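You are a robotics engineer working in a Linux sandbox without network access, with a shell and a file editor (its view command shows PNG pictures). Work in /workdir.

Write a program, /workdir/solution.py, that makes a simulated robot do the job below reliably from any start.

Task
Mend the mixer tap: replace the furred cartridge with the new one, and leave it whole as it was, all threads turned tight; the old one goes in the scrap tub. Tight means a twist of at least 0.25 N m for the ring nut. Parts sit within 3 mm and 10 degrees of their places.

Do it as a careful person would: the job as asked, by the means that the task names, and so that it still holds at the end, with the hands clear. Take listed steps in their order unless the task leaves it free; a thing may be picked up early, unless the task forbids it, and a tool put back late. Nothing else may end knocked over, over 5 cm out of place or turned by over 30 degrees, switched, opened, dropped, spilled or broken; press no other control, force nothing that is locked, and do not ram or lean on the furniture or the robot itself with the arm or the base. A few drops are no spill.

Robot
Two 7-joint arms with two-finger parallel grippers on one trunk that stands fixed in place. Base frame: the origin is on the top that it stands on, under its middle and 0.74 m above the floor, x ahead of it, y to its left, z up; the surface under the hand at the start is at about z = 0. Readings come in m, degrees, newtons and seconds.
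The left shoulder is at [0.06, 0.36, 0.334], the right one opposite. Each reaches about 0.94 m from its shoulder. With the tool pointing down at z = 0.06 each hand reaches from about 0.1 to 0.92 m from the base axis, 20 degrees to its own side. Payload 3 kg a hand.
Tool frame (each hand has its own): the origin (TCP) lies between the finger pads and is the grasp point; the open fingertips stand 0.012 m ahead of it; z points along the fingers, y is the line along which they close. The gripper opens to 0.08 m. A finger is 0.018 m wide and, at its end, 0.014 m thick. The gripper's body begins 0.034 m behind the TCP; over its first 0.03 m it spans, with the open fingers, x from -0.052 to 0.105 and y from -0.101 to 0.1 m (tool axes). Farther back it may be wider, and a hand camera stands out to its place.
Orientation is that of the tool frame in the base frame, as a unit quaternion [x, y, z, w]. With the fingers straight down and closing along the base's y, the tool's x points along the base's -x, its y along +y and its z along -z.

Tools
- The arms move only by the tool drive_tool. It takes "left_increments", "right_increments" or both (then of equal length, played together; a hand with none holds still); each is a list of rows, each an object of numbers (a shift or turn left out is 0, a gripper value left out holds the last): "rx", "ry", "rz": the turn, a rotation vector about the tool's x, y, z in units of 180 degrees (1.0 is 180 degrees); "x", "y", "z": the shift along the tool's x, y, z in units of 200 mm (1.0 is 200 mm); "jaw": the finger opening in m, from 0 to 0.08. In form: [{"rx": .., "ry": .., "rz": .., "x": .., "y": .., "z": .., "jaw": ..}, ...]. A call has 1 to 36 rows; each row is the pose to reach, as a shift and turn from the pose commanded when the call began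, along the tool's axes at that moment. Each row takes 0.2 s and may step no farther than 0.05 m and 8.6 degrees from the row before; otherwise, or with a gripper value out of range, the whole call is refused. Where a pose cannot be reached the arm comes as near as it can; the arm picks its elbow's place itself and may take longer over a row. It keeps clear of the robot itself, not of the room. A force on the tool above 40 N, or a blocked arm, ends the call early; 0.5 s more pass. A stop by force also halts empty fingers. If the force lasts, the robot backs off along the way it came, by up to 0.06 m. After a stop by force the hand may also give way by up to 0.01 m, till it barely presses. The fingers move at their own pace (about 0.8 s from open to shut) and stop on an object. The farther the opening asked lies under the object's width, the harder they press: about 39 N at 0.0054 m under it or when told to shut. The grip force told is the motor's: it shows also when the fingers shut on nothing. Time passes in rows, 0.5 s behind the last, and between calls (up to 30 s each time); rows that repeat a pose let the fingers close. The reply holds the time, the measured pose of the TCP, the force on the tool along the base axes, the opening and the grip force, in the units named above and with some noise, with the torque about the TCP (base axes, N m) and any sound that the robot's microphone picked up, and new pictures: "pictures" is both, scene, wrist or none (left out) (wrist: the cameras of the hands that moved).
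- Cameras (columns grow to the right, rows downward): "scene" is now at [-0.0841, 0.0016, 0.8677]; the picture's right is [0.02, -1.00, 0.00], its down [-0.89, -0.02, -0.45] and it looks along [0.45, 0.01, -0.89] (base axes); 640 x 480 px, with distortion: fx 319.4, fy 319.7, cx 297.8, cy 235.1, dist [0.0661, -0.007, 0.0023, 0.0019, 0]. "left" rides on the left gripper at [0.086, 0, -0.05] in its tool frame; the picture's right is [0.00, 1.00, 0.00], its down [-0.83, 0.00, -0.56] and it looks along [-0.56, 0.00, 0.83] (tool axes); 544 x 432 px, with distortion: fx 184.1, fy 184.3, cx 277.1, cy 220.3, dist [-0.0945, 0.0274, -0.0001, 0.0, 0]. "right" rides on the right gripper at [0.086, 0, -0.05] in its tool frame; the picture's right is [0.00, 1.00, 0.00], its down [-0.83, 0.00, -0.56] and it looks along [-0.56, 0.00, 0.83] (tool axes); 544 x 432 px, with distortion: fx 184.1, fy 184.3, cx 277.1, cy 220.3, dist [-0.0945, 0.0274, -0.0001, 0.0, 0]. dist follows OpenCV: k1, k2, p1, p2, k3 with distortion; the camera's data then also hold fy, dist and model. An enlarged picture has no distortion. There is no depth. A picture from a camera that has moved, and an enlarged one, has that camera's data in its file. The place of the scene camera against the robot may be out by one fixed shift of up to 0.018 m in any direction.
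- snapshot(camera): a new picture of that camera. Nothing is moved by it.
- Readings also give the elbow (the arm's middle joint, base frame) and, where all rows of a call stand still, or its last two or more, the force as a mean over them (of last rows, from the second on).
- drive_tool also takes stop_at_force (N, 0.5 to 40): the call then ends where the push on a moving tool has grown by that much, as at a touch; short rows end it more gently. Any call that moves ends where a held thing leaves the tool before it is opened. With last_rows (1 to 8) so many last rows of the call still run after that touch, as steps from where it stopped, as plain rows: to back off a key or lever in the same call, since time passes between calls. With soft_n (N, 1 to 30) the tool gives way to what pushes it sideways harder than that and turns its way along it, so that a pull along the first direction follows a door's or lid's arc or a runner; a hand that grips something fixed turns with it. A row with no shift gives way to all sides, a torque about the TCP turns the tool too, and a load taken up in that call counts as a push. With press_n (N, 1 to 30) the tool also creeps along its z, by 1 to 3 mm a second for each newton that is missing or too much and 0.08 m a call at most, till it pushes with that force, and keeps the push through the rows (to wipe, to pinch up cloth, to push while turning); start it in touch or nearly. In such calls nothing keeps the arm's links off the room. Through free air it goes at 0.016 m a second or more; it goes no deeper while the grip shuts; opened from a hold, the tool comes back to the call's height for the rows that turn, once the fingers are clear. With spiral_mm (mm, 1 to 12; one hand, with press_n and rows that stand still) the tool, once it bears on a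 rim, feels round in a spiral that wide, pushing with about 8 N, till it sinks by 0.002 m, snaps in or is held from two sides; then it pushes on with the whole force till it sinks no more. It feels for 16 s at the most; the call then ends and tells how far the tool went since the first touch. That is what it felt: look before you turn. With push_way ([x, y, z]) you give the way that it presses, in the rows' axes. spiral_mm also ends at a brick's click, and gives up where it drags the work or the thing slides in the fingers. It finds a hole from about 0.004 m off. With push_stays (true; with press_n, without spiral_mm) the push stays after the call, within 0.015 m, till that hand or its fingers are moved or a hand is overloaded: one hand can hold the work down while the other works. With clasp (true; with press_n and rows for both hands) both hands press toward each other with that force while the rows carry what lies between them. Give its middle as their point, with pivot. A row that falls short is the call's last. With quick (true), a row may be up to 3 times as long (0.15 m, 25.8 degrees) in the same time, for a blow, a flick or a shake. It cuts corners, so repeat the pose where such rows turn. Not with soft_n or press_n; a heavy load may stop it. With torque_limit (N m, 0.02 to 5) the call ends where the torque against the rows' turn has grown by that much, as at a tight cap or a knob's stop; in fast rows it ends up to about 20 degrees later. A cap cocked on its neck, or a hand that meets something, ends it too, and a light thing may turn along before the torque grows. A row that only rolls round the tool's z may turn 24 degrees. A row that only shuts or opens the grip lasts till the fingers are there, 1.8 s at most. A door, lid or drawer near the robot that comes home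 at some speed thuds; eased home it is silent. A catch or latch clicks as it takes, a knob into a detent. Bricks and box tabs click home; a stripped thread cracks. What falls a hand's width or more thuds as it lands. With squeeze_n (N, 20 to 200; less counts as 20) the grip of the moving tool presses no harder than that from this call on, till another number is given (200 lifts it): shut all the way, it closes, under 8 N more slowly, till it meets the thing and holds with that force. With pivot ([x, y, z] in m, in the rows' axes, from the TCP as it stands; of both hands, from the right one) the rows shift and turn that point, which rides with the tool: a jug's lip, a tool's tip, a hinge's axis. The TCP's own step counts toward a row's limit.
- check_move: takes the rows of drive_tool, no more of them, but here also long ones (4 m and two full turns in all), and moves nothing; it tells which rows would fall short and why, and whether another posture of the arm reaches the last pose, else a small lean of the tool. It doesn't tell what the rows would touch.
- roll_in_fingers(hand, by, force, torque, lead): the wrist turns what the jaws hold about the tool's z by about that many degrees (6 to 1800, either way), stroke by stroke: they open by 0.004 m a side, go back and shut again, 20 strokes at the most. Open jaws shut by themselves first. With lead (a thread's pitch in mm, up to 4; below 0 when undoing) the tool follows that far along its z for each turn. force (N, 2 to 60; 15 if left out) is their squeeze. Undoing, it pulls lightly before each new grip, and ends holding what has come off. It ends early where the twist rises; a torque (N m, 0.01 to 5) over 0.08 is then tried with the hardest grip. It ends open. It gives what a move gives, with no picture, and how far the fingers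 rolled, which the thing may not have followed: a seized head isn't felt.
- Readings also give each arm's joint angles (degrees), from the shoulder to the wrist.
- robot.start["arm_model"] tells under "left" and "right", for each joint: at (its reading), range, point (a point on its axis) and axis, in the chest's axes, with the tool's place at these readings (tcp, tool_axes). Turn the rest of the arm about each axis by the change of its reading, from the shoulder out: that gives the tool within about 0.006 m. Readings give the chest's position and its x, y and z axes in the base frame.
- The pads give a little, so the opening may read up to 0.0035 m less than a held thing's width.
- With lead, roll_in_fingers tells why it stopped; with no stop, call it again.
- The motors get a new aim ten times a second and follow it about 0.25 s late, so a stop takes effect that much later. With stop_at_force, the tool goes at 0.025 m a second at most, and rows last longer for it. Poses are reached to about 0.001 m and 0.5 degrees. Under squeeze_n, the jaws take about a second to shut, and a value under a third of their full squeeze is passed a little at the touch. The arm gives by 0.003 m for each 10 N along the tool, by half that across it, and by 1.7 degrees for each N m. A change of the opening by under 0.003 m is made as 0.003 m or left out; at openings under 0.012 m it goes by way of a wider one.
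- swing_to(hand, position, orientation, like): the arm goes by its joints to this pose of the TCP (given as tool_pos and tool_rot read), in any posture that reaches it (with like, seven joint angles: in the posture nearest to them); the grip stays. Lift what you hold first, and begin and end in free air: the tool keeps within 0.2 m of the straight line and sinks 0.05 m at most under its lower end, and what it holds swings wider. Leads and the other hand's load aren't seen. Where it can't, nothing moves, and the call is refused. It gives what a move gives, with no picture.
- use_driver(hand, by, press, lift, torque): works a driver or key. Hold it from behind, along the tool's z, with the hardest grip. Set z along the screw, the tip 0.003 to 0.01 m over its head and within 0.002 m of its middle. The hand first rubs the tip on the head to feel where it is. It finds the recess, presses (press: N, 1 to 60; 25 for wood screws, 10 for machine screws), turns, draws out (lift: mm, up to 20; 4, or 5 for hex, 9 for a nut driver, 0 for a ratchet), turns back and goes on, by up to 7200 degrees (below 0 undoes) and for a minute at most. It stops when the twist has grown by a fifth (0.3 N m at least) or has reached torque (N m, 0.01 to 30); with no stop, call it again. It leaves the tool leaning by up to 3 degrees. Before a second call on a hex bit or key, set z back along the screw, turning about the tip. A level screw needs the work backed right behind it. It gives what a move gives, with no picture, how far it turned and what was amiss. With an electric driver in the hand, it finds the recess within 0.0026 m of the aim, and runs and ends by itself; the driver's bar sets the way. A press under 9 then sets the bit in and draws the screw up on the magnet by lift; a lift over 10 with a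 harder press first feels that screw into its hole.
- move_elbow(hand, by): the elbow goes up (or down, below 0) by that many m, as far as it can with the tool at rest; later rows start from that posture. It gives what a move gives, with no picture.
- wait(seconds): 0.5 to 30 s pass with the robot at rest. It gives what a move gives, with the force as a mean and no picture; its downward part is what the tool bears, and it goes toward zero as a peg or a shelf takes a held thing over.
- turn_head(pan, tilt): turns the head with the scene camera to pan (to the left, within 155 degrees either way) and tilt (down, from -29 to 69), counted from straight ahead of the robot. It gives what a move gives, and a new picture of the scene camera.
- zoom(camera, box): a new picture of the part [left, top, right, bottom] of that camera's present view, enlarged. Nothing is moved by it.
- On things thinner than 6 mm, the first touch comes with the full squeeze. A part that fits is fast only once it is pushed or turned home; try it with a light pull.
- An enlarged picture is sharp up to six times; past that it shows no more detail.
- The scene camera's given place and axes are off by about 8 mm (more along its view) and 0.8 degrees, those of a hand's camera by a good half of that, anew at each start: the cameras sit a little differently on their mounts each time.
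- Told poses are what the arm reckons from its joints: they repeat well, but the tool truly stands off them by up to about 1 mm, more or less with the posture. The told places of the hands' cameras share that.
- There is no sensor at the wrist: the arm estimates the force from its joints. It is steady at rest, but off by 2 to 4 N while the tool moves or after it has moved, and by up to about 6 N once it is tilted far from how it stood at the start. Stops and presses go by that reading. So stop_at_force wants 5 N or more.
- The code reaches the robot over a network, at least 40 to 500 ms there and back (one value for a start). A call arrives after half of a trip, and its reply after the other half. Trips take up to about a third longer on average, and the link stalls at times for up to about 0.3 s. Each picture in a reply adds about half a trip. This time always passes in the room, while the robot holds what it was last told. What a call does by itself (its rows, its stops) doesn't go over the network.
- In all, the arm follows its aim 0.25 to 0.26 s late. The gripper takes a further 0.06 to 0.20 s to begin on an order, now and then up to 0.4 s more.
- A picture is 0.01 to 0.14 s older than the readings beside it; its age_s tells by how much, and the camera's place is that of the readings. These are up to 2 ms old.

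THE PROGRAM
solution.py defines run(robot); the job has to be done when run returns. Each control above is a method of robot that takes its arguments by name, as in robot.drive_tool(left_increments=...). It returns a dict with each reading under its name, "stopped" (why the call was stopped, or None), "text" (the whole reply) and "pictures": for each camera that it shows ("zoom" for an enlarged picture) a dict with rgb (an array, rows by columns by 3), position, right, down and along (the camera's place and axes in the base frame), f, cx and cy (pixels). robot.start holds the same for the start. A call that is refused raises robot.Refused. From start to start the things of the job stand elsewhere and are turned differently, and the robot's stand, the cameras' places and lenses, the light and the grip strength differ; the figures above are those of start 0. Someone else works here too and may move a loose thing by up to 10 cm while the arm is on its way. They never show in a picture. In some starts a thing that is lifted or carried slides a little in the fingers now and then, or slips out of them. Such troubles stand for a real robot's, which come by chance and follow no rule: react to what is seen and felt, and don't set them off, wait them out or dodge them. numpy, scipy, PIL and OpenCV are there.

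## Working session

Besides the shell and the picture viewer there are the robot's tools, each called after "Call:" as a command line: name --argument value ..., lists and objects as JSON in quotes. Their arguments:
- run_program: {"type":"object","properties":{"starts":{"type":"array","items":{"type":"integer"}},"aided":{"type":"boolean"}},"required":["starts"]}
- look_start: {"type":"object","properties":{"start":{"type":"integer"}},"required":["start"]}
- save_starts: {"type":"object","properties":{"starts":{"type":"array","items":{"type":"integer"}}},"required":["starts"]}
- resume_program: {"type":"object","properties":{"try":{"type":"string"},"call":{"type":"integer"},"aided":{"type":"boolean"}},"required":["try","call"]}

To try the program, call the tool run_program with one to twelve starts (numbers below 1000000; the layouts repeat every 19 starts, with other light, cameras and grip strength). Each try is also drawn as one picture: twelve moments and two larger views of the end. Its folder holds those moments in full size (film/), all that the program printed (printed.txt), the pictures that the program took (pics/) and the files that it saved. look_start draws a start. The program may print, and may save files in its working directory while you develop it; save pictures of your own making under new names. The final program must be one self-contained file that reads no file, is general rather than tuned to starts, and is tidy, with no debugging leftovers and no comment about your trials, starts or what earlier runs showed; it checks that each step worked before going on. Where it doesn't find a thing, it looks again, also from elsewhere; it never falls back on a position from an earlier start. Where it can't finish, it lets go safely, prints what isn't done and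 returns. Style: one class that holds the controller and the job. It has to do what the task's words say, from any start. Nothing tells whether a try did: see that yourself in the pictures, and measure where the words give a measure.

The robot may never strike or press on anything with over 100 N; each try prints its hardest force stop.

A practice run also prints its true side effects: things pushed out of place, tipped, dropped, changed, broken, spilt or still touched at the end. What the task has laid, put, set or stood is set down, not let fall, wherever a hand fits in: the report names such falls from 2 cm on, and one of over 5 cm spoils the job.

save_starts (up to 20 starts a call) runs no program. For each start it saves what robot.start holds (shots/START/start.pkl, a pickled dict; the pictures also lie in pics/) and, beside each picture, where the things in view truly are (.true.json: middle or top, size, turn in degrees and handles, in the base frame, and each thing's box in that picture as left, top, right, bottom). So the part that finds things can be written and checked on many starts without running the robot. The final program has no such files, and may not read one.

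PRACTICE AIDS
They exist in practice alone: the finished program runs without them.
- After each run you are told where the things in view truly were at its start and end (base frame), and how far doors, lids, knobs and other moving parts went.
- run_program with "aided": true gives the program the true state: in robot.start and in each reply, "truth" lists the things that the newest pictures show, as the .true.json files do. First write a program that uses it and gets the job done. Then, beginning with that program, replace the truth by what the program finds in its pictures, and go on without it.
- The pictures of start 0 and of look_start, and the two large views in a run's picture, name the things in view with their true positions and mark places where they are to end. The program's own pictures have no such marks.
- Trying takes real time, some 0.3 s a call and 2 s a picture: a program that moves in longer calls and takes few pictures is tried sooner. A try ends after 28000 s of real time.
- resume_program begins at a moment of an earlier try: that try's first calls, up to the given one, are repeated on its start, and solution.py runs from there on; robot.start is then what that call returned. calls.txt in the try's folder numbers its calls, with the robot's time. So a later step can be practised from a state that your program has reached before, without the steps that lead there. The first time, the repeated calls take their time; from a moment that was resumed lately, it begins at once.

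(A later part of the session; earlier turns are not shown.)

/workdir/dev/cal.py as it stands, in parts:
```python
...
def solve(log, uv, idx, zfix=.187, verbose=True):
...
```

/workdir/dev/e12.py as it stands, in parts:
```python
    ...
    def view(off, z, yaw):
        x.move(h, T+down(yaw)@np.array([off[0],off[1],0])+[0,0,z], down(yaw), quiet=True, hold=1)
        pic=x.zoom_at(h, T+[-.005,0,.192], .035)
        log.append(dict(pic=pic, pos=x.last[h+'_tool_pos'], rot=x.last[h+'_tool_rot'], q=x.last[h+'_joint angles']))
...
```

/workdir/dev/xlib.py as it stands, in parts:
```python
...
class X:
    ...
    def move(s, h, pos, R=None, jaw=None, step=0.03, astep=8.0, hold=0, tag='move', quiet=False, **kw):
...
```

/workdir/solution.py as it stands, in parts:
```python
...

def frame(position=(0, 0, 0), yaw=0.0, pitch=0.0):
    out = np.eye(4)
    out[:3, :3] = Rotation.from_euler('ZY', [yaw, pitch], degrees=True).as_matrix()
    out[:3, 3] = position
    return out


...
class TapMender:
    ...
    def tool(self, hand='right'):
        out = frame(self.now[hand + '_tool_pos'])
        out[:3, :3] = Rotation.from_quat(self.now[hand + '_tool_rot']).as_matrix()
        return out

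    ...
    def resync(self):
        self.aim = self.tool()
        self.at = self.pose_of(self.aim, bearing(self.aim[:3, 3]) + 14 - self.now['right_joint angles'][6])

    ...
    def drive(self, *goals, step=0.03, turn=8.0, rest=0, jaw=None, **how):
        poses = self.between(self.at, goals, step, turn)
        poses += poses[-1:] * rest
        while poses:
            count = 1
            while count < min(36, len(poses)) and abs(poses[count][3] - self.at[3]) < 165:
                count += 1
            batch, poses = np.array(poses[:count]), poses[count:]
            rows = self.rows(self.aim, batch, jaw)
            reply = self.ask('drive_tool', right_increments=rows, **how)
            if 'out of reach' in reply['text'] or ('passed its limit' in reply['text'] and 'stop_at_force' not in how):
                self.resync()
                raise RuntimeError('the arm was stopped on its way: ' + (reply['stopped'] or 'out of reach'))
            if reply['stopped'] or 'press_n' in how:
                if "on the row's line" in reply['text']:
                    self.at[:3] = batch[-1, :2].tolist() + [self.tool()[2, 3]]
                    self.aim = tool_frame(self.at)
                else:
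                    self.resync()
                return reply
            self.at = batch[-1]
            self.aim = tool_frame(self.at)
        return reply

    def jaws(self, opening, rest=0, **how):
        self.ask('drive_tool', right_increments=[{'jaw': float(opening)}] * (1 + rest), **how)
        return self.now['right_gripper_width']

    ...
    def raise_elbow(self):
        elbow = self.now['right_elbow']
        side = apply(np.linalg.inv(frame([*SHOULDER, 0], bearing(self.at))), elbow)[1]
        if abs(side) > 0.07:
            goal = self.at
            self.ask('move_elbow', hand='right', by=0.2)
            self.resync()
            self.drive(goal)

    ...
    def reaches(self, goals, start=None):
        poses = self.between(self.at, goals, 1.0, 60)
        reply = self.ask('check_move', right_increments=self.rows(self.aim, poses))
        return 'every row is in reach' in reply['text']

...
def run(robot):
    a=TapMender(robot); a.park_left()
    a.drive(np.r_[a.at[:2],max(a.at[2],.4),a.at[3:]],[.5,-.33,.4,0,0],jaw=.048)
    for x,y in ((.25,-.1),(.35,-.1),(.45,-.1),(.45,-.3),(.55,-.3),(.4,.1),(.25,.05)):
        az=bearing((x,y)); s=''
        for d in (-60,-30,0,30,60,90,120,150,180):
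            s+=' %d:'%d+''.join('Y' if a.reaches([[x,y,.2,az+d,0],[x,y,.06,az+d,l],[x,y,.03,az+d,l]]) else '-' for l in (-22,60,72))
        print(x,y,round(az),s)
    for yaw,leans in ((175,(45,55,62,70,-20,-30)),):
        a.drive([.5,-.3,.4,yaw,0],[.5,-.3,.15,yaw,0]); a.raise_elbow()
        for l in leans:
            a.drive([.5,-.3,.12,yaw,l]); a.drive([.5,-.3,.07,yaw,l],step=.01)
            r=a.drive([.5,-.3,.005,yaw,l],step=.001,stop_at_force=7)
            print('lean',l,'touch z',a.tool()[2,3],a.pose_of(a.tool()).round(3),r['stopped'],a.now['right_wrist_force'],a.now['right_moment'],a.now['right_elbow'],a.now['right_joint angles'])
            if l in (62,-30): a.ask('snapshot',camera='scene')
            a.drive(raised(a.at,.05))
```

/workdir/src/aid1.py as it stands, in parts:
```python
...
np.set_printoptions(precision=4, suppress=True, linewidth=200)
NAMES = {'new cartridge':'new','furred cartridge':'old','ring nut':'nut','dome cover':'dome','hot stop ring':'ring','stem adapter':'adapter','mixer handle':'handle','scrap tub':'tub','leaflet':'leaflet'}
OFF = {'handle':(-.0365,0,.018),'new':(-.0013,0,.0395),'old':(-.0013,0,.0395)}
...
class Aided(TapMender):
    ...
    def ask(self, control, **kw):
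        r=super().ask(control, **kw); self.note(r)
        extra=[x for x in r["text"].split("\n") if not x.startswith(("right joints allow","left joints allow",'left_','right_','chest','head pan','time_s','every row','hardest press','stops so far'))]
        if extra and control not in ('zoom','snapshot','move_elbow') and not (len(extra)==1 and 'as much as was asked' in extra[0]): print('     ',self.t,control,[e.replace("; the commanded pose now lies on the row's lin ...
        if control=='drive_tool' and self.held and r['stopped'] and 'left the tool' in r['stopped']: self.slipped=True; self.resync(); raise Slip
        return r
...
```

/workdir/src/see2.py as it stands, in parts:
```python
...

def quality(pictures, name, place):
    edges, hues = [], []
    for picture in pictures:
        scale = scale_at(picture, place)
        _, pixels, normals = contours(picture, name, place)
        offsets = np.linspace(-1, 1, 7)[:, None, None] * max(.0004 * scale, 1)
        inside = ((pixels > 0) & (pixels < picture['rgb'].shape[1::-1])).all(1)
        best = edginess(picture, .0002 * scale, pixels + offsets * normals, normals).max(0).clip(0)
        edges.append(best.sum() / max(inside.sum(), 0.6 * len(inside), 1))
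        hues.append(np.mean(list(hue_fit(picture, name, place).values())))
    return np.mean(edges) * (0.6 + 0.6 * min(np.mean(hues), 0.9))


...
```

```bash
cd /workdir; cat > src/tap.py <<'E'
"""Replaces the cartridge of a mixer tap.

The right arm does the work. Lengths are in m and angles in degrees, save in SHAPES (mm). A place is a 4 x 4 frame;
a part's frame lies in its foot, on its axis, with lug or lever toward -x. A pose of the hand is
[x, y, z, yaw, lean], where lean turns it about the level line along which the fingers close.
"""
from functools import lru_cache

import cv2
import numpy as np
from scipy import ndimage
from scipy.optimize import least_squares
from scipy.spatial import ConvexHull
from scipy.spatial.transform import Rotation


# ---------------------------------------------------------------- geometry

def frame(position=(0, 0, 0), yaw=0.0, pitch=0.0):
    place = np.eye(4)
    place[:3, :3] = Rotation.from_euler('ZY', [yaw, pitch], degrees=True).as_matrix()
    place[:3, 3] = position
    return place


def nudge(shift, turn):
    place = frame(shift)
    place[:3, :3] = Rotation.from_rotvec(turn).as_matrix()
    return place


def tool_frame(pose):
    return frame(pose[:3], pose[3], 180 + pose[4])


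def apply(place, points):
    return np.asarray(points) @ place[:3, :3].T + place[:3, 3]


def within(place, points):
    return (np.asarray(points) - place[:3, 3]) @ place[:3, :3]


def wrap(angle, period=360):
    return (angle + period / 2) % period - period / 2


def yaw_of(place):
    return np.degrees(np.arctan2(-place[0, 1], place[1, 1]))


def tilt_of(place):
    return np.degrees(np.arccos(np.clip(place[2, 2], -1, 1)))


def bearing(position):
    return np.degrees(np.arctan2(position[1] - SHOULDER[1], position[0] - SHOULDER[0]))


def pose_of(place, near=None):
    """The pose of a tool frame, with its yaw wound to the middle of the wrist's range, or to near."""
    yaw = yaw_of(place)
    along = within(frame(yaw=yaw), place[:3, 2])
    near = bearing(place[:3, 3]) + 58 if near is None else near
    return np.r_[place[:3, 3], near + wrap(yaw - near), np.degrees(np.arctan2(-along[0], -along[2]))]


def raised(pose, by):
    return np.asarray(pose) + [0, 0, by, 0, 0]


def grid(*axes):
    return np.stack(np.meshgrid(*axes, indexing='ij'), -1).reshape(-1, len(axes))


def span(half, step):
    return np.arange(-round(half / step), round(half / step) + 1) * step


def between(start, goals, step, turn):
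    """Poses that lead through the goals in even steps."""
    poses = []
    for goal in goals:
        change = np.asarray(goal) - start
        count = max(1, int(np.ceil(max(np.linalg.norm(change[:3]) / step, np.hypot(*change[3:]) / turn) - 1e-6)))
        poses += [start + change * (i + 1) / count for i in range(count)]
        start = poses[-1]
    return poses


def increments(base, poses, jaw=None):
    """Rows for drive_tool that lead from the tool frame base through the poses."""
    rows, last = [], np.zeros(3)
    for pose in poses:
        step = np.linalg.inv(base) @ tool_frame(pose)
        turn = Rotation.from_matrix(step[:3, :3]).as_rotvec() / np.pi
        around = turn - 2 * turn / max(np.linalg.norm(turn), 1e-9)
        last = min(turn, around, key=lambda option: np.linalg.norm(option - last))
        rows.append(dict(zip(('x', 'y', 'z', 'rx', 'ry', 'rz'), map(float, np.r_[step[:3, 3] / 0.2, last]))))
        if jaw is not None:
            rows[-1]['jaw'] = float(jaw)
    return rows


# ---------------------------------------------------------------- the robot and the things

def lathe(*profile, x=0.0, y=0.0):
    return [(x + r * np.cos(angle), y + r * np.sin(angle), z) for r, z in profile for angle in np.radians(range(0, 360, 10))]


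def prism(*profile):
    return [(i * half, j * half, z) for half, z in profile for i in (-1, 1) for j in (-1, 1)]


def slab(half, *profile):
    return [(x, side * half, z) for x, z in profile for side in (-1, 1)]


def cartridge(body, neck):
    return [(body, lathe((17.4, 0), (17.4, 40), (16.7, 41.8))),
            (neck, lathe((12.5, 41.8), (12.5, 56.5), (11.5, 58))),
            (neck, prism((4.5, 58), (4.5, 76.5), (3.5, 79))),
            ('dark', slab(3.5, (-16.5, 31.8), (-20.1, 31.8), (-20.1, 39.5), (-16.5, 39.5)))]


# Each part is a list of convex solids with their tones; a thin solid with no tone is the mouth of a hole.
SHAPES = {
    'old cartridge': cartridge('furred', 'furred'),
    'new cartridge': cartridge('blue', 'white'),
    'nut': [('brass', lathe((24.3, 0), (24.3, 14.5))),
            (None, lathe((13, 14.5), (13, 14.6))), (None, lathe((20, 0), (20, -0.1)))],
    'dome': [('chrome', lathe((27.8, 0), (27.9, 26.2), (25, 31.1), (15.4, 34))),
             (None, lathe((15.3, 34), (15.3, 34.1))), (None, lathe((26, 0), (26, -0.1)))],
    'ring': [('red', lathe((12.2, 0), (12.2, 10))), (None, lathe((6.65, -0.1), (6.65, 10.1)))],
    'adapter': [('white', prism((7.35, 0.1), (7.35, 11.6))), ('white', prism((7.45, 11.6), (7.45, 13.4), (6.4, 16))),
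                (None, prism((4.7, 0.1), (4.7, 0)))],
    'handle': [('chrome', lathe((23, 0), (23, 28), (20, 31))),
               ('chrome', slab(8, (-19, 30), (-19, 21), (-95, 28), (-95, 35))),
               ('red', lathe((2.5, 31), (2.5, 31.1), x=-8, y=4)), ('blue', lathe((2.5, 31), (2.5, 31.1), x=-8, y=-4)),
               (None, prism((8, 0), (8, -0.1)))],
}

# seat: height of the foot on the tap; grip, waist: height over the foot at which it is held, upright and fallen;
# proud: how far over its seat it may first bear; period: the turn after which it looks the same (0: round).
CARTRIDGE = dict(seat=0.095, height=0.079, width=0.0238, grip=0.058, waist=0.051, proud=0.004, period=360)
PARTS = {
    'old cartridge': CARTRIDGE,
    'new cartridge': CARTRIDGE,
    'nut': dict(seat=0.127, height=0.0145, width=0.0480, grip=0.015, waist=0.007, proud=0.010, period=0),
    'dome': dict(seat=0.118, height=0.034, width=0.0548, grip=0.025, waist=0.014, proud=0.006, period=0),
    'ring': dict(seat=0.153, height=0.010, width=0.0240, grip=0.013, waist=0.005, proud=0.003, period=0),
    'adapter': dict(seat=0.163, height=0.016, width=0.0146, grip=0.016, waist=0.008, proud=0.0095, period=90),
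    'handle': dict(seat=0.156, height=0.031, width=0.0458, grip=0.020, waist=0.003, proud=0.007, period=360),
}
COVERS = ['nut', 'dome', 'ring', 'adapter', 'handle']

# The other things, as boxes (x from, x to, y from, y to, bottom, top) in their own frames.
FIXTURES = {
    'tap': [(-0.051, 0.051, -0.066, 0.066, 0, 0.036), (-0.014, 0.014, -0.087, 0.087, 0, 0.03),
            (-0.124, 0, -0.015, 0.015, 0.05, 0.097), (-0.028, 0.028, -0.028, 0.028, 0, 0.118),
            (-0.022, 0.022, -0.022, 0.022, 0, 0.135)],
    'tub': [(-0.066, -0.058, -0.066, 0.066, 0, 0.04), (0.058, 0.066, -0.066, 0.066, 0, 0.04),
            (-0.066, 0.066, -0.066, -0.058, 0, 0.04), (-0.066, 0.066, 0.058, 0.066, 0, 0.04)],
    'leaflet': [(-0.0965 + 0.0134 * i, 0.1, -0.21, 0.21, 0, 0.0265 * (i + 1)) for i in range(10)],
}

SHOULDER = np.array([0.06, -0.36])
MOUNT = np.array([[0, -0.8268, -0.5625, 0.0862], [1, 0, 0, 0], [0, -0.5625, 0.8268, -0.05], [0, 0, 0, 1]])
FINGERTIPS = np.array([(-0.009, 0, 0.012), (0.009, 0, 0.012)])
HEELS = np.array([(-0.052, 0, -0.0445), (0.105, 0, -0.043)])
BODY = np.r_[grid(span(0.032, 0.016), np.linspace(-0.101, 0.101, 15), [-0.034]),
             grid(np.linspace(-0.052, 0.105, 12), span(0.025, 0.025), [-0.034]),
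             grid([-0.052, 0.052, 0.105], [-0.04, 0.04], [-0.1]), grid([-0.032, 0.032], [-0.101, 0.101], [-0.1]),
             grid(span(0.065, 0.065), span(0.065, 0.065), [-0.14, -0.24])]
FOREARM = np.array([(0.16 * np.cos(angle), 0.16 * np.sin(angle), z)
                    for angle in np.radians(range(110, 251, 20)) for z in (0, 0.08)])

CELL = 0.005
CELLS = grid(0.4 + span(0.36, CELL), span(0.56, CELL), [0]).reshape(145, -1, 3)
OUTLOOKS = [(0.3, -0.22), (0.3, 0.08), (0.44, -0.08), (0.32, 0.26), (0.24, -0.06), (0.5, -0.3), (0.45, 0.24)]

FREE = np.eye(6)
LEVEL = FREE[[0, 1, 5]]
FAIR, GOOD = 0.42, 0.52


@lru_cache(maxsize=None)
def model(name):
    """A part's planes for each solid, its edge points (point, way, the normals on both sides) and toned points."""
    planes, edges, spots = [], [], []
    chance = np.random.default_rng(0)
    for tone, solid in SHAPES[name]:
        hull = ConvexHull(np.array(solid) / 1000)
        planes.append(np.unique(hull.equations.round(7), axis=0))
        normals, triangles = hull.equations[:, :3], hull.points[hull.simplices]
        for (one, corner), other in np.ndenumerate(hull.neighbors):
            if other > one and normals[one] @ normals[other] < 0.9999:
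                start, end = np.delete(triangles[one], corner, 0)
                length = np.linalg.norm(end - start)
                count = int(length / 0.0015 + chance.random())
                edges += [(start + (end - start) * (i + 0.5) / count, (end - start) / length, normals[one], normals[other])
                          for i in range(count)]
        if tone:
            area = np.linalg.norm(np.cross(triangles[:, 1] - triangles[:, 0], triangles[:, 2] - triangles[:, 0]), axis=1)
            picked = triangles[chance.choice(len(area), 100, p=area / area.sum())]
            spots.append((tone, (chance.dirichlet([1, 1, 1], 100)[..., None] * picked).sum(1)))
    return planes, np.array(edges), spots


@lru_cache(maxsize=None)
def outline(name):
    """Points that trace a part's outside."""
    solids = [np.array(solid) / 1000 for tone, solid in SHAPES[name] if tone]
    return np.concatenate([solid[::3] if len(solid) > 30 else np.linspace(solid, solid[::-1], 4).reshape(-1, 3)
                           for solid in solids])


def centre_of(name, place):
    return apply(place, (0, 0, PARTS[name]['height'] / 2))


def turned(name, place, turn):
    """The place turned about the part's centre by a rotation vector in degrees."""
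    centre = centre_of(name, place)
    return nudge(centre, np.radians(turn)) @ frame(-centre) @ place


def box_round(name, place):
    """An upright box round a part, and its frame."""
    points = apply(place, outline(name))
    middle, sides, yaw = cv2.minAreaRect((points[:, :2] * 1000).astype(np.float32))
    x, y = np.array(sides) / 2000
    return frame(np.r_[middle, 0] / 1000, yaw), (-x, x, -y, y, points[:, 2].min(), points[:, 2].max())


def rests(name, point):
    """The places in which a part can lie still on a level top at a point, grouped by attitude."""
    attitudes = [(0, 0), (90, 0)] if PARTS[name] is CARTRIDGE or name == 'ring' else [(0, 0), (180, 0), (90, 0)]
    if name == 'handle':
        attitudes = [(0, 0), (178, 0), (90, 99), (90, -99)]
    groups = []
    for pitch, spin in attitudes:
        yaws = range(0, 360 if pitch == 90 else PARTS[name]['period'] or 1, 6 if name == 'handle' else 10)
        places = [frame(yaw=yaw, pitch=pitch) @ frame(yaw=spin) for yaw in yaws]
        lowest = apply(places[0], outline(name))[:, 2].min()
        groups.append([frame(point - np.r_[centre_of(name, place)[:2], lowest]) @ place for place in places])
    return groups


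def landing(name, grasp):
    """How to set a held part down as nearly upright as the hand can lean: the hand's lean and height over the top,
    and the quarter turns that the part then still lacks. The old cartridge is laid as it comes."""
    upright = np.degrees(np.arctan2(grasp[0, 2], -grasp[2, 2]))
    choices = sorted(range(-2, 3), key=lambda turns: abs(wrap(upright - 90 * turns)))
    for turns in choices if name == 'old cartridge' else sorted(choices, key=abs):
        wanted = wrap(upright - 90 * turns)
        for lean in wanted - np.sign(wanted) * np.arange(0, 16, 3):
            hand = tool_frame([0, 0, 0, 0, lean])
            lowest = apply(hand, np.r_[apply(grasp, outline(name)), FINGERTIPS])[:, 2].min()
            if -33 < lean < 72 and apply(hand, HEELS)[:, 2].min() > lowest + 0.002:
                return lean, -lowest, abs(turns)
    return 0.0, -apply(tool_frame(np.zeros(5)), np.r_[apply(grasp, outline(name)), FINGERTIPS])[:, 2].min(), 2


def at_ease(pose):
    """Whether the wrist is within its turn and not cramped against the shoulder."""
    wrist = apply(tool_frame(pose), (0, 0, -0.21))
    return -86 < pose[3] - bearing(pose) < 200 and np.linalg.norm(wrist[:2] - SHOULDER) > 0.267


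# ---------------------------------------------------------------- pictures

def as_picture(shot, camera=None):
    if camera is None:
        camera = frame(shot['position'])
        camera[:3, :3] = np.array([shot['right'], shot['down'], shot['along']]).T
    return dict(rgb=shot['rgb'], camera=camera, focal=np.array([shot['f'], shot.get('fy', shot['f'])]),
                middle=np.array([shot['cx'], shot['cy']]), dist=shot.get('dist'))


def project(picture, points):
    seen = within(picture['camera'], points)
    flat = seen[..., :2] / np.maximum(seen[..., 2:], 1e-3)
    if picture['dist'] is not None:
        square = np.minimum((flat ** 2).sum(-1, keepdims=True), 4)
        flat = flat * (1 + picture['dist'][0] * square + picture['dist'][1] * square ** 2)
    return flat * picture['focal'] + picture['middle']


def scale_at(picture, place):
    """Pixels per m at a place."""
    return picture['focal'][0] / max(within(picture['camera'], place[:3, 3])[2], 0.03)


def sample(image, pixels):
    """The image's values at the pixels; zero outside it."""
    flat = pixels.reshape(-1, 2).clip(-9, 9999).astype(np.float32)
    values = cv2.remap(image, np.pad(flat, ((0, 1024 - len(flat) % 1024), (0, 0))).reshape(-1, 1024, 2), None, cv2.INTER_LINEAR)
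    return values.reshape(-1, *image.shape[2:])[:len(flat)].reshape(pixels.shape[:-1] + image.shape[2:])


def ramp(value, zero, one):
    return np.clip((value - zero) / (one - zero), 0, 1).astype(np.float32)


def light_of(picture):
    return np.log(cv2.GaussianBlur(picture['rgb'].astype(np.float32), (0, 0), 0.8) + 8)


def table_colour(picture):
    seen = sample(light_of(picture), project(picture, grid(np.arange(0.12, 0.42, 0.01), span(0.3, 0.01), [0])))
    return np.median(seen[seen[:, 0] > 0], 0)


def tones(picture):
    """How well each pixel fits each tone, judged against the table's colour, which takes out the camera's cast."""
    if 'tones' not in picture:
        red, green, blue = np.moveaxis(light_of(picture) - picture['table'], -1, 0)
        warm, cool = red - green, blue - red
        neutral = ramp(cool, 0.04, 0.09) * ramp(cool, 0.4, 0.3)
        grain = cv2.blur(abs(green - cv2.GaussianBlur(green, (0, 0), 2)), (3, 3))
        picture['tones'] = dict(
            table=ramp(abs(cool), 0.09, 0.04),
            bare=ramp(abs(cool), 0.11, 0.06) * ramp(abs(warm), 0.09, 0.05) * ramp(green, -1.1, -0.8) * ramp(grain, 0.05, 0.025),
            wood=ramp(warm, 0.06, 0.14) * ramp(green - blue, 0.02, 0.08) * ramp(warm, 0.5, 0.35),
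            grey=ramp(cool, 0.09, 0.15) * ramp(cool, 0.4, 0.3) * ramp(green, -0.05, -0.25),
            pale=ramp(cool, 0.04, 0.09),
            blue=ramp(cool, 0.25, 0.45),
            red=ramp(warm, 0.35, 0.55),
            dark=ramp(green, -0.5, -0.8),
            brass=ramp(cool, -0.4, -0.6) * ramp(warm, 0.45, 0.3),
            white=neutral * ramp(green, -0.6, -0.3),
            chrome=np.maximum(neutral, 0.4 * ramp(abs(cool), 0.1, 0.05)),
            furred=ramp(abs(cool), 0.35, 0.25) * ramp(green, -1, -0.7))
    return picture['tones']


def template(name):
    """Where a large thing shows which tone: (tone, points, weight)."""
    def rim(x, y, z):
        return np.r_[grid([-x, x], span(y, y / 4), [z]), grid(span(x, x / 4), [-y, y], [z])]

    def page(ups, acrosses):
        return np.array([(-0.0965 + 0.134 * up, across, 0.265 * up) for up in ups for across in acrosses])

    if name == 'tub':
        return [('grey', rim(0.057, 0.057, 0.035), 0.4), ('grey', rim(0.035, 0.035, 0.02), 0.3), ('table', rim(0.082, 0.082, 0.02), 0.3)]
    if name == 'tap':
        return [('wood', rim(0.043, 0.058, 0.035), 0.5), ('wood', rim(0.03, 0.045, 0.035), 0.3), ('table', rim(0.068, 0.083, 0.02), 0.3)]
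    ups = np.linspace(0.1, 0.6, 8)
    return [('pale', np.r_[page([0.03], span(0.2, 0.02)), page(ups, [-0.2, 0.2])], 0.4),
            ('table', np.r_[grid([-0.105], span(0.2, 0.02), [0]), page(ups, [-0.22, 0.22])], 0.4),
            ('pale', page(np.linspace(0.1, 0.9, 6), np.linspace(-0.16, 0.16, 6)), 0.24)]


def spot(picture, name, centre, reach):
    """The best score and place of a large thing's template within reach of a centre."""
    place = frame(centre)
    coarse = (span(reach[0], 0.012), span(reach[1], 0.012), span(45, 5 if name == 'leaflet' else 15))
    for xs, ys, yaws in (coarse, (span(0.021, 0.003), span(0.021, 0.003), span(9, 1.5))):
        centres, yaws = grid(xs, ys, [0]) + place[:3, 3], yaws + yaw_of(place)
        scores = np.array([sum(weight * sample(tones(picture)[tone], project(picture, centres[:, None] + apply(frame(yaw=yaw), points))).mean(1)
                               for tone, points, weight in template(name)) for yaw in yaws])
        turn, shift = np.unravel_index(scores.argmax(), scores.shape)
        place = frame(centres[shift], yaws[turn])
    return scores.max(), place


def in_sight(name, points, eye):
    """Which points of a part no solid of it hides from the eye, all in the part's frame."""
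    clear = np.ones(len(points), bool)
    for planes in model(name)[0]:
        slope = (eye - points) @ planes[:, :3].T + 1e-12
        cross = -(points @ planes[:, :3].T + planes[:, 3] + 0.00003) / slope
        clear &= np.where(slope < 0, cross, 0).max(1).clip(0) > np.where(slope > 0, cross, 1).min(1)
    return clear


def contours(picture, name, place):
    """The edge points that a part would show, their pixels and their normals in the picture."""
    eye = within(place, picture['camera'][:3, 3])
    points, ways, one, other = model(name)[1].transpose(1, 0, 2)
    facing = [((eye - points) * normal).sum(1) > 0 for normal in (one, other)]
    shown = (facing[0] != facing[1]) | (facing[0] & ((one * other).sum(1) < 0.93))
    shown[shown] = in_sight(name, points[shown], eye)
    pixels = project(picture, apply(place, points[shown]))
    along = project(picture, apply(place, points[shown] + 0.0002 * ways[shown])) - pixels
    return apply(place, points[shown]), pixels, along[:, ::-1] * [1, -1] / (np.linalg.norm(along, axis=1, keepdims=True) + 1e-9)


def edginess(picture, blur, pixels, normals):
    """1 where the picture, blurred by so many pixels, has an edge with that normal; -1 where it has one across it."""
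    blur = max(0.9, round(blur, 1))
    if blur not in picture:
        light = cv2.GaussianBlur(np.log(picture['rgb'].astype(np.float32) + 20), (0, 0), blur)
        light += 1.5 * (light - light.mean(2, keepdims=True))
        dx, dy = (cv2.Sobel(light, -1, *order, scale=blur / 8) for order in ((1, 0), (0, 1)))
        xx, xy, yy = (dx * dx).sum(2), (dx * dy).sum(2), (dy * dy).sum(2)
        strongest = cv2.dilate(xx + yy, np.ones((2 * int(1.5 * blur) + 1,) * 2, np.uint8))
        picture[blur] = np.dstack([xx - yy, 2 * xy]) / (strongest + 0.025 ** 2)[..., None]
    x, y = normals.T
    return (sample(picture[blur], pixels) * np.c_[x * x - y * y, 2 * x * y]).sum(-1)


def tone_fit(picture, name, place, shifts=np.zeros((1, 3))):
    """How well the picture has a part's tones at a place, for each shift of it."""
    eye, fits = within(place, picture['camera'][:3, 3]), {}
    for tone, points in model(name)[2]:
        points = apply(place, points[in_sight(name, points, eye)][:30])
        seen = sample(tones(picture)[tone], project(picture, points + shifts[:, None]))
        fits.setdefault(tone, []).append((seen.sum(1) + 1.5) / (len(points) + 3))
    return np.mean([np.mean(fit, 0) for fit in fits.values()], 0)


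def quality(pictures, name, place):
    """How well the pictures show a part at a place, from 0 to about 1."""
    scores = []
    for picture in pictures:
        scale = scale_at(picture, place)
        _, pixels, normals = contours(picture, name, place)
        offsets = span(1, 1 / 3)[:, None, None] * max(0.0004 * scale, 1)
        edges = edginess(picture, 0.0002 * scale, pixels + offsets * normals, normals).max(0).clip(0)
        framed = ((pixels > 0) & (pixels < picture['rgb'].shape[1::-1])).all(1).sum()
        scores.append(edges.sum() / max(framed, 0.6 * len(pixels), 1) * 0.6 * (1 + min(tone_fit(picture, name, place)[0], 0.9)))
    return np.mean(scores)


def refine(pictures, name, place, freedoms):
    """Draws a part's edges onto those of the pictures along the freedoms (rows of shift and turn): score, place."""
    offsets = span(1, 1 / 12)
    stiffness = np.diag(np.where(freedoms[:, 3:].any(1), 0.004, 0.1) ** 2)
    for reach in (0.003, 0.002, 0.0012, 0.0007, 0.0007):
        centre, rows = centre_of(name, place), []
        for picture in pictures:
            scale = scale_at(picture, place)
            points, pixels, normals = contours(picture, name, place)
            profile = edginess(picture, 0.0002 * scale, pixels + offsets[:, None, None] * normals * reach * scale, normals)
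            profile *= np.exp(-offsets ** 2 / 2)[:, None]
            moved = np.array([project(picture, points + 1e-5 * (way[:3] + np.cross(way[3:], points - centre))) for way in freedoms])
            slopes = ((moved - pixels) * normals).sum(-1) / (1e-5 * scale)
            rows.append(np.r_[[offsets[profile.argmax(0)] * reach, profile.max(0).clip(0) ** 2], slopes])
        rows = np.hstack(rows)
        found, trust, slopes, step = rows[0], rows[1], rows[2:], np.zeros(len(freedoms))
        for _ in range(6):
            weight = trust / (1 + ((found - step @ slopes) / (0.35 * reach)) ** 2)
            step = np.linalg.solve(slopes * weight @ slopes.T + stiffness, slopes * weight @ found)
        shift, turn = np.split(step @ freedoms, 2)
        if not PARTS[name]['period']:
            turn -= place[:3, 2] * (turn @ place[:3, 2])
        place = frame(shift) @ turned(name, place, np.degrees(turn))
    return quality(pictures, name, place), place


def search(pictures, name, places, shifts, freedoms, count=4):
    """The best score and place among the places, each tried at all the shifts in the first picture."""
    picture, found = pictures[0], []
    blur = 0.0012 * scale_at(picture, places[0])
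    for place in places:
        points, _, normals = contours(picture, name, place)
        some = slice(None, None, len(points) // 90 + 1)
        scores = edginess(picture, blur, project(picture, points[some] + shifts[:, None]), normals[some]).mean(1)
        scores = scores + 0.4 * tone_fit(picture, name, place, shifts)
        for _ in range(3):
            best = scores.argmax()
            found.append((scores[best], frame(shifts[best]) @ place))
            scores[np.linalg.norm(shifts - shifts[best], axis=1) < 0.005] = -9
    found.sort(key=lambda fit: -fit[0])
    return best_of(refine(pictures, name, place, freedoms) for _, place in found[:count])


def best_of(fits, favourite=None):
    """The fit with the best score; a favourite yields only to a clearly better one."""
    best = max(fits, key=lambda fit: fit[0])
    return favourite if favourite and favourite[0] > best[0] - 0.04 else best


def identify(pictures, name, point, reach):
    """The best score and place of a part that rests, in any attitude, on the top at about a point."""
    shifts = grid(span(reach, 0.003), span(reach, 0.003), [0])
    fit = best_of(search(pictures, name, places, shifts, LEVEL) for places in rests(name, point))
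    if PARTS[name] is CARTRIDGE:
        freedoms = np.r_[LEVEL, [np.r_[0, 0, 0, fit[1][:3, 2]]]]
        fit = best_of(refine(pictures, name, fit[1] @ frame(yaw=spin), freedoms) for spin in range(0, 360, 20))
    return fit


# ---------------------------------------------------------------- the job

class TapMender:
    """Strips the tap, swaps the cartridge and builds the tap up again. A step that fails raises RuntimeError."""

    def __init__(self, robot):
        self.robot = robot
        self.now = dict(robot.start)
        self.aim = self.at = None       # the commanded tool frame and pose
        self.mount = MOUNT              # the hand camera in the tool frame
        self.lens = self.table = None   # a plain picture of the hand camera, and the table's colour in it
        self.bare = np.zeros(CELLS.shape[:2], bool)
        self.where = {}                 # places of the things that stand somewhere
        self.lost = {}                  # last known points of the parts that are not where they were
        self.on_tap = ['old cartridge'] + COVERS
        self.home = {}                  # heights at which the parts were seen on the whole tap
        self.held = self.grasp = self.grasp_seen = None
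        self.resync()

    # ---- readings and motion

    def ask(self, control, **arguments):
        try:
            reply = getattr(self.robot, control)(**arguments)
        except self.robot.Refused as refusal:
            raise RuntimeError(f'{control} was refused: {refusal}') from refusal
        self.now.update({key: value for key, value in reply.items() if key.startswith(('right_', 'left_'))})
        return reply

    def tool(self, hand='right'):
        return nudge(self.now[hand + '_tool_pos'], Rotation.from_quat(self.now[hand + '_tool_rot']).as_rotvec())

    def resync(self):
        self.aim = self.tool()
        self.at = pose_of(self.aim, bearing(self.aim[:3, 3]) + 14 - self.now['right_joint angles'][6])

    def drive(self, *goals, step=0.03, turn=8.0, rest=0, jaw=None, **how):
        """Moves through the goals; tells whether a stop that was asked for ended the move."""
        poses = between(self.at, goals, step, turn)
        poses += poses[-1:] * rest
        while poses:
            count = 1
            while count < min(36, len(poses)) and abs(poses[count][3] - self.at[3]) < 165:
                count += 1
            batch, poses = poses[:count], poses[count:]
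            reply = self.ask('drive_tool', right_increments=increments(self.aim, batch, jaw), **how)
            short = 'out of reach' in reply['text']
            if "on the row's line" in reply['text']:
                self.at = np.r_[batch[-1][:2], self.tool()[2, 3], batch[-1][3:]]
                self.aim = tool_frame(self.at)
            elif reply['stopped'] or short or 'press_n' in how:
                self.resync()
            else:
                self.at, self.aim = batch[-1], tool_frame(batch[-1])
            self.feel_hold(reply)
            if short or (reply['stopped'] and not how):
                raise RuntimeError('the arm was stopped on its way: ' + (reply['stopped'] or 'out of reach'))
            if reply['stopped']:
                return True
        return False

    def feel_hold(self, reply):
        name = self.held
        if name and ('left the tool' in reply['text'] or self.now['right_gripper_width'] < 0.6 * PARTS[name]['width']):
            self.held, self.lost[name] = None, self.tool()[:3, 3]
            self.ask('wait', seconds=2)
            self.resync()
            raise RuntimeError(f'the {name} slipped out of the fingers')

    def jaws(self, opening, rest=0):
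        self.ask('drive_tool', right_increments=[{'jaw': float(opening)}] * (1 + rest))
        return self.now['right_gripper_width']

    def settle(self):
        """Takes out what the tool still stands off its commanded place."""
        goal = self.at
        for _ in range(3):
            error = self.tool()[:3, 3] - goal[:3]
            if np.linalg.norm(error[:2]) < 0.0004 and abs(error[2]) < 0.001:
                break
            self.aim[:3, 3] += 0.7 * error
            self.drive(goal, rest=1)

    def raise_elbow(self):
        """Brings the elbow back over the line from shoulder to hand, from which turning the hand swings it."""
        if abs(within(frame([*SHOULDER, 0], bearing(self.at)), self.now['right_elbow'])[1]) > 0.07:
            goal = self.at
            reply = self.ask('move_elbow', hand='right', by=0.2)
            self.resync()
            self.feel_hold(reply)
            self.drive(goal)

    def follow(self, way, jaw=None):
        self.drive(*way[:-1], jaw=jaw)
        self.raise_elbow()
        self.drive(way[-1], rest=1)

    def descend(self, pose, near, force, step):
        """Goes straight down toward a pose till the tool bears; tells whether it got as near as asked."""
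        for _ in range(6):
            before = self.tool()[2, 3]
            self.drive(raised(pose, -0.003), step=step, stop_at_force=force)
            if self.tool()[2, 3] - pose[2] < near:
                return True
            if before - self.tool()[2, 3] < 0.0007:
                break
        return False

    def reaches(self, goals):
        poses = between(self.at, goals, 1.0, 60)
        poses = poses[::-(len(poses) // 36 + 1)][::-1]
        return 'every row is in reach' in self.ask('check_move', right_increments=increments(self.aim, poses))['text']

    def park_left(self):
        start = self.tool('left')
        here = np.r_[start[:3, 3], yaw_of(start), 0]
        goal = np.array([0.36, 0.86, max(here[2], 0.48), 60, 0])
        poses = between(here, [np.r_[here[:2], goal[2], here[3:]], goal], 0.04, 8)
        self.ask('drive_tool', left_increments=increments(start, poses))

    # ---- keeping clear

    def boxes(self, skip=()):
        boxes = []
        for name, place in self.where.items():
            if name not in skip:
                boxes += [(place, box) for box in FIXTURES[name]] if name in FIXTURES else [box_round(name, place)]
        return boxes

    def spacing(self, points, skip=()):
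        """How far the points lie beside and over each thing's boxes (below 0: within)."""
        beside, over = [np.ones(points.shape[:-1])], [np.ones(points.shape[:-1])]
        for place, (x0, x1, y0, y1, _, top) in self.boxes(skip):
            x, y, z = np.moveaxis(within(place, points), -1, 0)
            x, y = np.maximum(x0 - x, x - x1), np.maximum(y0 - y, y - y1)
            beside.append(np.hypot(x.clip(0), y.clip(0)) + np.maximum(x, y).clip(None, 0))
            over.append(z - top)
        return np.array(beside), np.array(over)

    def hand_points(self, pose, jaw, laden=False):
        fingers = [(x, side * (jaw / 2 + out), z) for x in (-0.009, 0, 0.009) for side in (-1, 1)
                   for out, z in ((0, 0.012), (0.007, 0.012), (0.014, 0.012), (0.02, -0.005), (0.027, -0.02))]
        load = apply(self.grasp, outline(self.held)) if laden and self.held else np.zeros((0, 3))
        hand = tool_frame(pose)
        return np.r_[apply(hand, np.r_[fingers, BODY, load]), apply(frame(apply(hand, (0, 0, -0.15)), bearing(pose)), FOREARM)]

    def gap(self, pose, jaw, skip=()):
        """The least distance of the hand from the things."""
        beside, over = self.spacing(self.hand_points(pose, jaw), skip)
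        return (np.hypot(beside.clip(0), over.clip(0)) + np.maximum(beside, over).clip(None, 0)).min()

    def route(self, goal, then=()):
        """A way to the goal that passes over all things, or None. A load is carried as low as they allow."""
        for via in ([], [np.r_[0.38, -0.08, self.at[2:4], 0], np.r_[0.38, -0.08, goal[2:4], 0]]):
            way = np.array([self.at, *between(self.at, [*via, goal], 0.03, 8)])
            jaw = self.now['right_gripper_width'] if self.held else 0.08
            points = np.array([self.hand_points(pose, jaw, laden=True) for pose in way])
            beside, over = self.spacing(points)
            lift = np.where(beside < 0.02, 0.012 - over, -1).max((0, 2))
            lift = np.maximum(lift, (0.045 if self.held else 0.09) - points[..., 2].min(1))
            heights = ndimage.maximum_filter1d(way[:, 2] + (lift if self.held else lift.clip(0)), 3)
            way[:, 2] = np.minimum(np.maximum.accumulate(heights), np.maximum.accumulate(heights[::-1])[::-1])
            if way[:, 2].max() < 0.55 and self.reaches([*way, goal, *then]):
                return [*way, goal]
        return None

    def travel(self, goal, jaw=None):
        way = self.route(goal)
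        if way is None:
            raise RuntimeError(f'there is no free way to {np.round(goal[:3], 3)}')
        self.follow(way, jaw)

    def support(self, points):
        """The height of the level top under the points: the tap's block, the tub's floor or the table."""
        on_block = (abs(within(self.where['tap'], points)[..., :2]) < (0.05, 0.065)).all(-1)
        in_tub = (abs(within(self.where['tub'], points)[..., :2]) < 0.058).all(-1)
        return np.where(on_block, 0.035, np.where(in_tub, 0.004, 0.0))

    def table_top(self):
        """Each cell's distance from the edge of the table, as far as that has been seen."""
        patches, count = ndimage.label(ndimage.binary_opening(self.bare, iterations=2))
        top = np.zeros(self.bare.shape, np.uint8)
        if count:
            largest = patches == np.bincount(patches.ravel())[1:].argmax() + 1
            cv2.fillConvexPoly(top, cv2.convexHull(cv2.findNonZero(largest.astype(np.uint8))), 1)
        return ndimage.distance_transform_edt(top) * CELL

    # ---- seeing

    def picture(self, shot):
        return dict(as_picture(shot, self.tool() @ self.mount), table=self.table, tool=self.tool())

    def wide(self):
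        self.lens = self.ask('snapshot', camera='right')['pictures']['right']
        if self.table is None:
            self.table = table_colour(self.picture(self.lens))
        return self.picture(self.lens)

    def close(self, point, half):
        """An enlarged picture of what lies within half of a point."""
        whole = self.picture(self.lens)
        size = np.array(whole['rgb'].shape[1::-1])
        reach = np.minimum(max(half * scale_at(whole, frame(point)), 36) * size / size[1], size / 2)
        middle = np.clip(project(whole, point), reach, size - reach)
        box = [int(edge) for edge in (*(middle - reach), *(middle + reach))]
        return self.picture(self.ask('zoom', camera='right', box=box)['pictures']['zoom'])

    def close_up(self, name, place, margin=0.015):
        centre = centre_of(name, place)
        return self.close(centre, min(np.linalg.norm(apply(place, outline(name)) - centre, axis=1).max(), 0.05) + margin)

    def look_down(self, point, height, leans=(0, 15, 30)):
        """Brings the camera over a point; tells whether it could."""
        turns = sorted(range(-60, 181, 30), key=lambda turn: abs(bearing(point) + turn - self.at[3]))
        for rise, lean, turn in grid((0, 0.05, 0.1), leans, turns):
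            pose = np.r_[0, 0, 0, bearing(point) + turn, lean]
            pose[:3] = np.r_[point[:2], height + rise] - apply(tool_frame(pose), self.mount[:3, 3])
            way = at_ease(pose) and self.gap(pose, 0.08) > 0.025 and self.route(pose)
            if way:
                self.follow(way, 0.08)
                return True
        return False

    def in_view(self, picture, points):
        """Which points the picture shows, with no known thing, nor the hand, in front of them."""
        eye, (width, height) = picture['camera'][:3, 3], picture['rgb'].shape[1::-1]
        pixels = project(picture, points)
        shown = ((pixels > 8) & (pixels < (width - 8, 0.59 * height))).all(-1) & (np.linalg.norm(points - eye, axis=-1) < 0.6)
        load = [box_round(self.held, self.tool() @ self.grasp)] if self.held else []
        for place, box in self.boxes() + load:
            start, end = within(place, points[shown]), within(place, eye)
            sides = np.reshape(box, (3, 2)).T + [(-0.008, -0.008, -0.008), (0.008, 0.008, 0.002)]
            cross = (sides[:, None] - start) / (end - start + 1e-12)
            shown[shown] = cross.min(0).max(1).clip(0) > cross.max(0).min(1).clip(None, 1)
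        return shown

    def watch(self):
        """Looks round from where the hand is: notes the bare table, and the loose things that have been moved."""
        picture = self.wide()
        score, tub = spot(picture, 'tub', self.where['tub'][:3, 3], (0.12, 0.12))
        if score > 0.8:
            self.where['tub'] = tub
        for name in [name for name in PARTS if name in self.where and name not in self.on_tap]:
            points = apply(self.where[name], model(name)[2][0][1])
            if sample(tones(picture)['bare'], project(picture, points)).mean() > 0.75:
                self.lose(name)
        shown = self.in_view(picture, CELLS)
        self.bare[shown] = sample(tones(picture)['bare'], project(picture, CELLS[shown])) > 0.5
        return picture

    def lose(self, name):
        self.lost[name] = centre_of(name, self.where.pop(name))
        if name in self.on_tap:
            self.on_tap.remove(name)

    def suspects(self, picture, name):
        """The points of a picture at which something unknown lies, the likeliest for the part first."""
        tops = self.support(CELLS)
        points = CELLS + (tops[..., None] + 0.008) * [0, 0, 1]
        seen = {tone: sample(fit, project(picture, points)) for tone, fit in tones(picture).items()}
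        odd = 1 - np.select([tops > 0.02, tops > 0], [seen['wood'], seen['grey']], seen['bare'])
        clear_of_robot = np.all([np.linalg.norm(CELLS[..., :2] - foot, axis=-1) > radius
                                 for foot, radius in (((0, 0), 0.09), (SHOULDER, 0.13), (SHOULDER * [1, -1], 0.13))], 0)
        odd *= self.in_view(picture, points) & clear_of_robot & (self.table_top() > 0.01)
        size = PARTS[name]['width'] / 3 / CELL
        odd = ndimage.gaussian_filter(odd * (0.15 + seen[SHAPES[name][0][0]]), size)
        peaks = (odd == ndimage.maximum_filter(odd, 9)) & (odd > 0.06)
        points = points[peaks] - [0, 0, 0.008]
        likely = odd[peaks] / (1 + (np.linalg.norm(points[:, :2] - self.lost[name][:2], axis=1) / 0.25) ** 2)
        return points[np.argsort(-likely)[:4]]

    def inspect(self, name, point, earlier=(), expected=None):
        """Looks down on a point and notes the part's place if it lies there; returns the pictures that show it."""
        if not self.look_down(point, point[2] + PARTS[name]['height'] + 0.13):
            return []
        pictures = [self.close(point + [0, 0, 0.01], 0.1 if name == 'handle' else PARTS[name]['height'] / 2 + 0.04), *earlier]
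        fit = None if expected is None else refine(pictures, name, expected, LEVEL)
        if fit is None or fit[0] < 0.66 or PARTS[name] is CARTRIDGE:
            fit = best_of([identify(pictures, name, point, 0.018)], fit)
        if len(pictures) > 1:
            fit = best_of([refine(pictures, name, fit[1], FREE)], fit)
        if fit[0] < GOOD:
            return []
        self.where[name] = fit[1]
        self.lost.pop(name, None)
        return pictures

    def find(self, name):
        """Finds a loose part, first where it was and then from one outlook after the other."""
        if name in self.where:
            place = self.where[name]
            pictures = self.inspect(name, self.under(name, place), expected=place)
            if pictures:
                return pictures
            self.lose(name)
        last = self.lost[name]
        if last[2] > 0.1 and np.linalg.norm(within(self.where['tap'], last)[:2]) < 0.05 and self.find_on_tap(name):
            return []
        outlooks = sorted(OUTLOOKS, key=lambda outlook: np.linalg.norm(outlook - last[:2]))
        for outlook, height in [(last[:2], 0.33)] + [(outlook, 0.4) for outlook in outlooks]:
            if not self.look_down(outlook, height, (20, 30, 0)):
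                continue
            points = self.suspects(self.watch(), name)
            for place, picture in self.sift(name, [(point, 0.06 if name == 'handle' else 0.03) for point in points]):
                pictures = self.inspect(name, self.under(name, place), [picture])
                if pictures:
                    return pictures
        floor = self.where['tub'][:3, 3] + [0, 0, 0.004]
        if self.look_down(floor, 0.22):
            for place, picture in self.sift(name, [(floor, 0.048)]):
                pictures = self.inspect(name, self.under(name, place), [picture])
                if pictures:
                    return pictures
        raise RuntimeError(f'the {name} is nowhere to be seen')

    def sift(self, name, regions):
        """Enlarges each region (point, reach); returns the places and pictures that may show the part, best first."""
        found = []
        for point, reach in regions:
            picture = self.close(point + [0, 0, 0.01], reach + PARTS[name]['height'] / 2 + 0.02)
            found.append((*identify([picture], name, point, reach), picture))
            if found[-1][0] > 0.65:
                break
        return [(place, picture) for score, place, picture in sorted(found, key=lambda fit: -fit[0]) if score > FAIR]

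    def under(self, name, place):
        centre = centre_of(name, place)
        return np.r_[centre[:2], self.support(centre)]

    def find_on_tap(self, name):
        """Whether the part has come to rest on the tap, seated or not."""
        seat, pictures = self.seat(name), []
        for yaw in (90, 0):
            self.travel(np.r_[apply(seat @ frame(yaw=yaw), (0.02, 0, 0))[:2], 0.26, yaw_of(seat) + yaw, 0], 0.08)
            pictures.insert(0, self.close_up(name, seat, 0.04))
        period = PARTS[name]['period']
        places = [seat @ frame(yaw=yaw) for yaw in range(0, period or 1, 10)]
        score, place = search(pictures, name, places, grid(span(0.009, 0.003), span(0.009, 0.003), np.arange(0, 0.05, 0.003)), FREE, 8)
        if score > GOOD:
            self.where[name] = place
            self.on_tap.append(name)
            del self.lost[name]
        return score > GOOD

    def look(self, name, earlier=()):
        """Measures a part anew from where the hand is; tells whether it lies about where it was."""
        place, on_tap = self.where[name], name in self.on_tap
        pictures = [self.close_up(name, place), *earlier]
        freedoms = FREE[[2, 5]] if on_tap else FREE[[0, 1, 2, 5]] if earlier else LEVEL
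        shifts = grid([0], [0], span(0.012, 0.002)) if on_tap else grid(span(0.009, 0.003), span(0.009, 0.003), [0])
        score, seen = best_of([search(pictures, name, [place], shifts, freedoms, 3)], refine(pictures, name, place, freedoms))
        if score > FAIR:
            self.where[name] = seen
        else:
            self.lose(name)
        return score > FAIR

    def see_grasp(self):
        """The held part's place in the tool frame, as the camera shows it."""
        name, tool = self.held, self.tool()
        place = tool @ self.grasp_seen
        pictures = [self.close_up(name, place)]
        x, y, z = tool[:3, :3].T
        freedoms = [(*x, 0, 0, 0), (*y, 0, 0, 0), (*z, 0, 0, 0), (0, 0, 0, *y)]
        spins = [0]
        if PARTS[name]['period'] == 360:
            freedoms, spins = freedoms + [(0, 0, 0, *place[:3, 2])], span(20, 10)
        places = [turned(name, place, pitch * y) @ frame(yaw=spin) for pitch in span(24, 8) for spin in spins]
        shifts = grid(span(0.012, 0.003), span(0.012, 0.003)) @ [x, z]
        freedoms = np.array(freedoms)
        score, place = best_of([search(pictures, name, places, shifts, freedoms)], refine(pictures, name, place, freedoms))
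        if score < FAIR:
            raise RuntimeError(f'the {name} does not show in the fingers as it should')
        return np.linalg.inv(tool) @ place

    def check_grasp(self):
        """Follows the held part if it has slid in the fingers; tells whether it has."""
        seen = self.see_grasp()
        camera = dict(camera=self.mount, focal=0.1, middle=0, dist=None)
        shift = project(camera, apply(seen, outline(self.held))) - project(camera, apply(self.grasp_seen, outline(self.held)))
        slid = np.linalg.norm(shift, axis=1).mean() > 0.0005
        if slid:
            self.grasp, self.grasp_seen = seen @ np.linalg.inv(self.grasp_seen) @ self.grasp, seen
        return slid

    # ---- taking and setting down

    def seat(self, name):
        return self.where['tap'] @ frame((0, 0, PARTS[name]['seat']))

    def opening(self, name):
        return min(0.08, PARTS[name]['width'] + 0.024)

    def hover(self, name, place, pose):
        """The pose over a grasp at which the fingers are clear of the part."""
        top = apply(place, outline(name))[:, 2].max()
        return raised(pose, max(top - pose[2], 0) + 0.04)

    def grasp_pose(self, name, place, turn, lean):
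        """The pose for taking a part across its axis, with the fingertips just clear of what it rests on."""
        tilt = tilt_of(place)
        yaw = np.degrees(np.arctan2(place[1, 2], place[0, 2])) if 8 < tilt < 172 else yaw_of(place)
        hand = tool_frame([*apply(place, (0, 0, PARTS[name]['grip' if tilt < 40 else 'waist'])), yaw + turn, lean])
        lowest = apply(place, outline(name))[:, 2].min()
        return raised(pose_of(hand), max(0, lowest + 0.001 - apply(hand, FINGERTIPS)[:, 2].min()))

    def grasps(self, name):
        """The ways to take a part, as (turn, lean, opening), the best first."""
        place, options = self.where[name], []
        tilt = tilt_of(place)
        if 8 < tilt < 172:
            turns = [0, 180]
        elif name == 'handle':
            turns = [0, 20, -20, 40, -40, 140, -140, 160, -160, 180] if tilt < 90 else [90, -90]
        else:
            turns = range(-180, 180, 90 if name == 'adapter' else 15)
        skip = self.on_tap + ['tap'] if name in self.on_tap else [name]
        for turn, lean in grid(turns, (0, 15, 30) if tilt <= 8 else span(30, 15)):
            pose = self.grasp_pose(name, place, turn, lean)
            if not at_ease(pose):
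                continue
            landing_lean, _, lacking = landing(name, np.linalg.inv(tool_frame(pose)) @ place)
            cost = abs(turn) / 3 + 2 * abs(lean) + abs(landing_lean) / 2 + 300 * lacking * (name != 'old cartridge')
            for opening, extra in ((self.opening(name), 0), (PARTS[name]['width'] + 0.008, 40)):
                gap = self.gap(pose, opening, skip)
                if gap > 0:
                    options.append((cost + extra + 2000 * max(0, 0.025 - gap) + 1e5 * max(0, 0.006 - gap), turn, lean, opening))
        return [option[1:] for option in sorted(options)]

    def plan_grasp(self, name, serves):
        """The best grasp in reach and the way to it; one that serves for what comes next, if there is any."""
        place, options = self.where[name], self.grasps(name)
        for choosy in (True, False):
            for turn, lean, opening in options:
                pose = self.grasp_pose(name, place, turn, lean)
                if not choosy or serves(name, np.linalg.inv(tool_frame(pose)) @ place) is not None:
                    way = self.route(self.hover(name, place, pose), [pose])
                    if way:
                        return turn, lean, opening, way
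        raise RuntimeError(f'the fingers cannot get at the {name}')

    def pick(self, name, serves=lambda name, grasp: True):
        """Takes a part and lifts it clear, off the tap as well."""
        pictures = [] if name in self.on_tap else self.find(name)
        turn, lean, opening, way = self.plan_grasp(name, serves)
        self.follow(way, opening)
        if not self.look(name, pictures):
            raise RuntimeError(f'the {name} is no longer where it was')
        place = self.where[name]
        if name in self.on_tap:
            self.home.setdefault(PARTS[name]['seat'], place[2, 3])
            if abs(place[2, 3] - PARTS[name]['seat']) < 0.002:
                place = self.seat(name)
        pose = self.grasp_pose(name, place, turn, lean)
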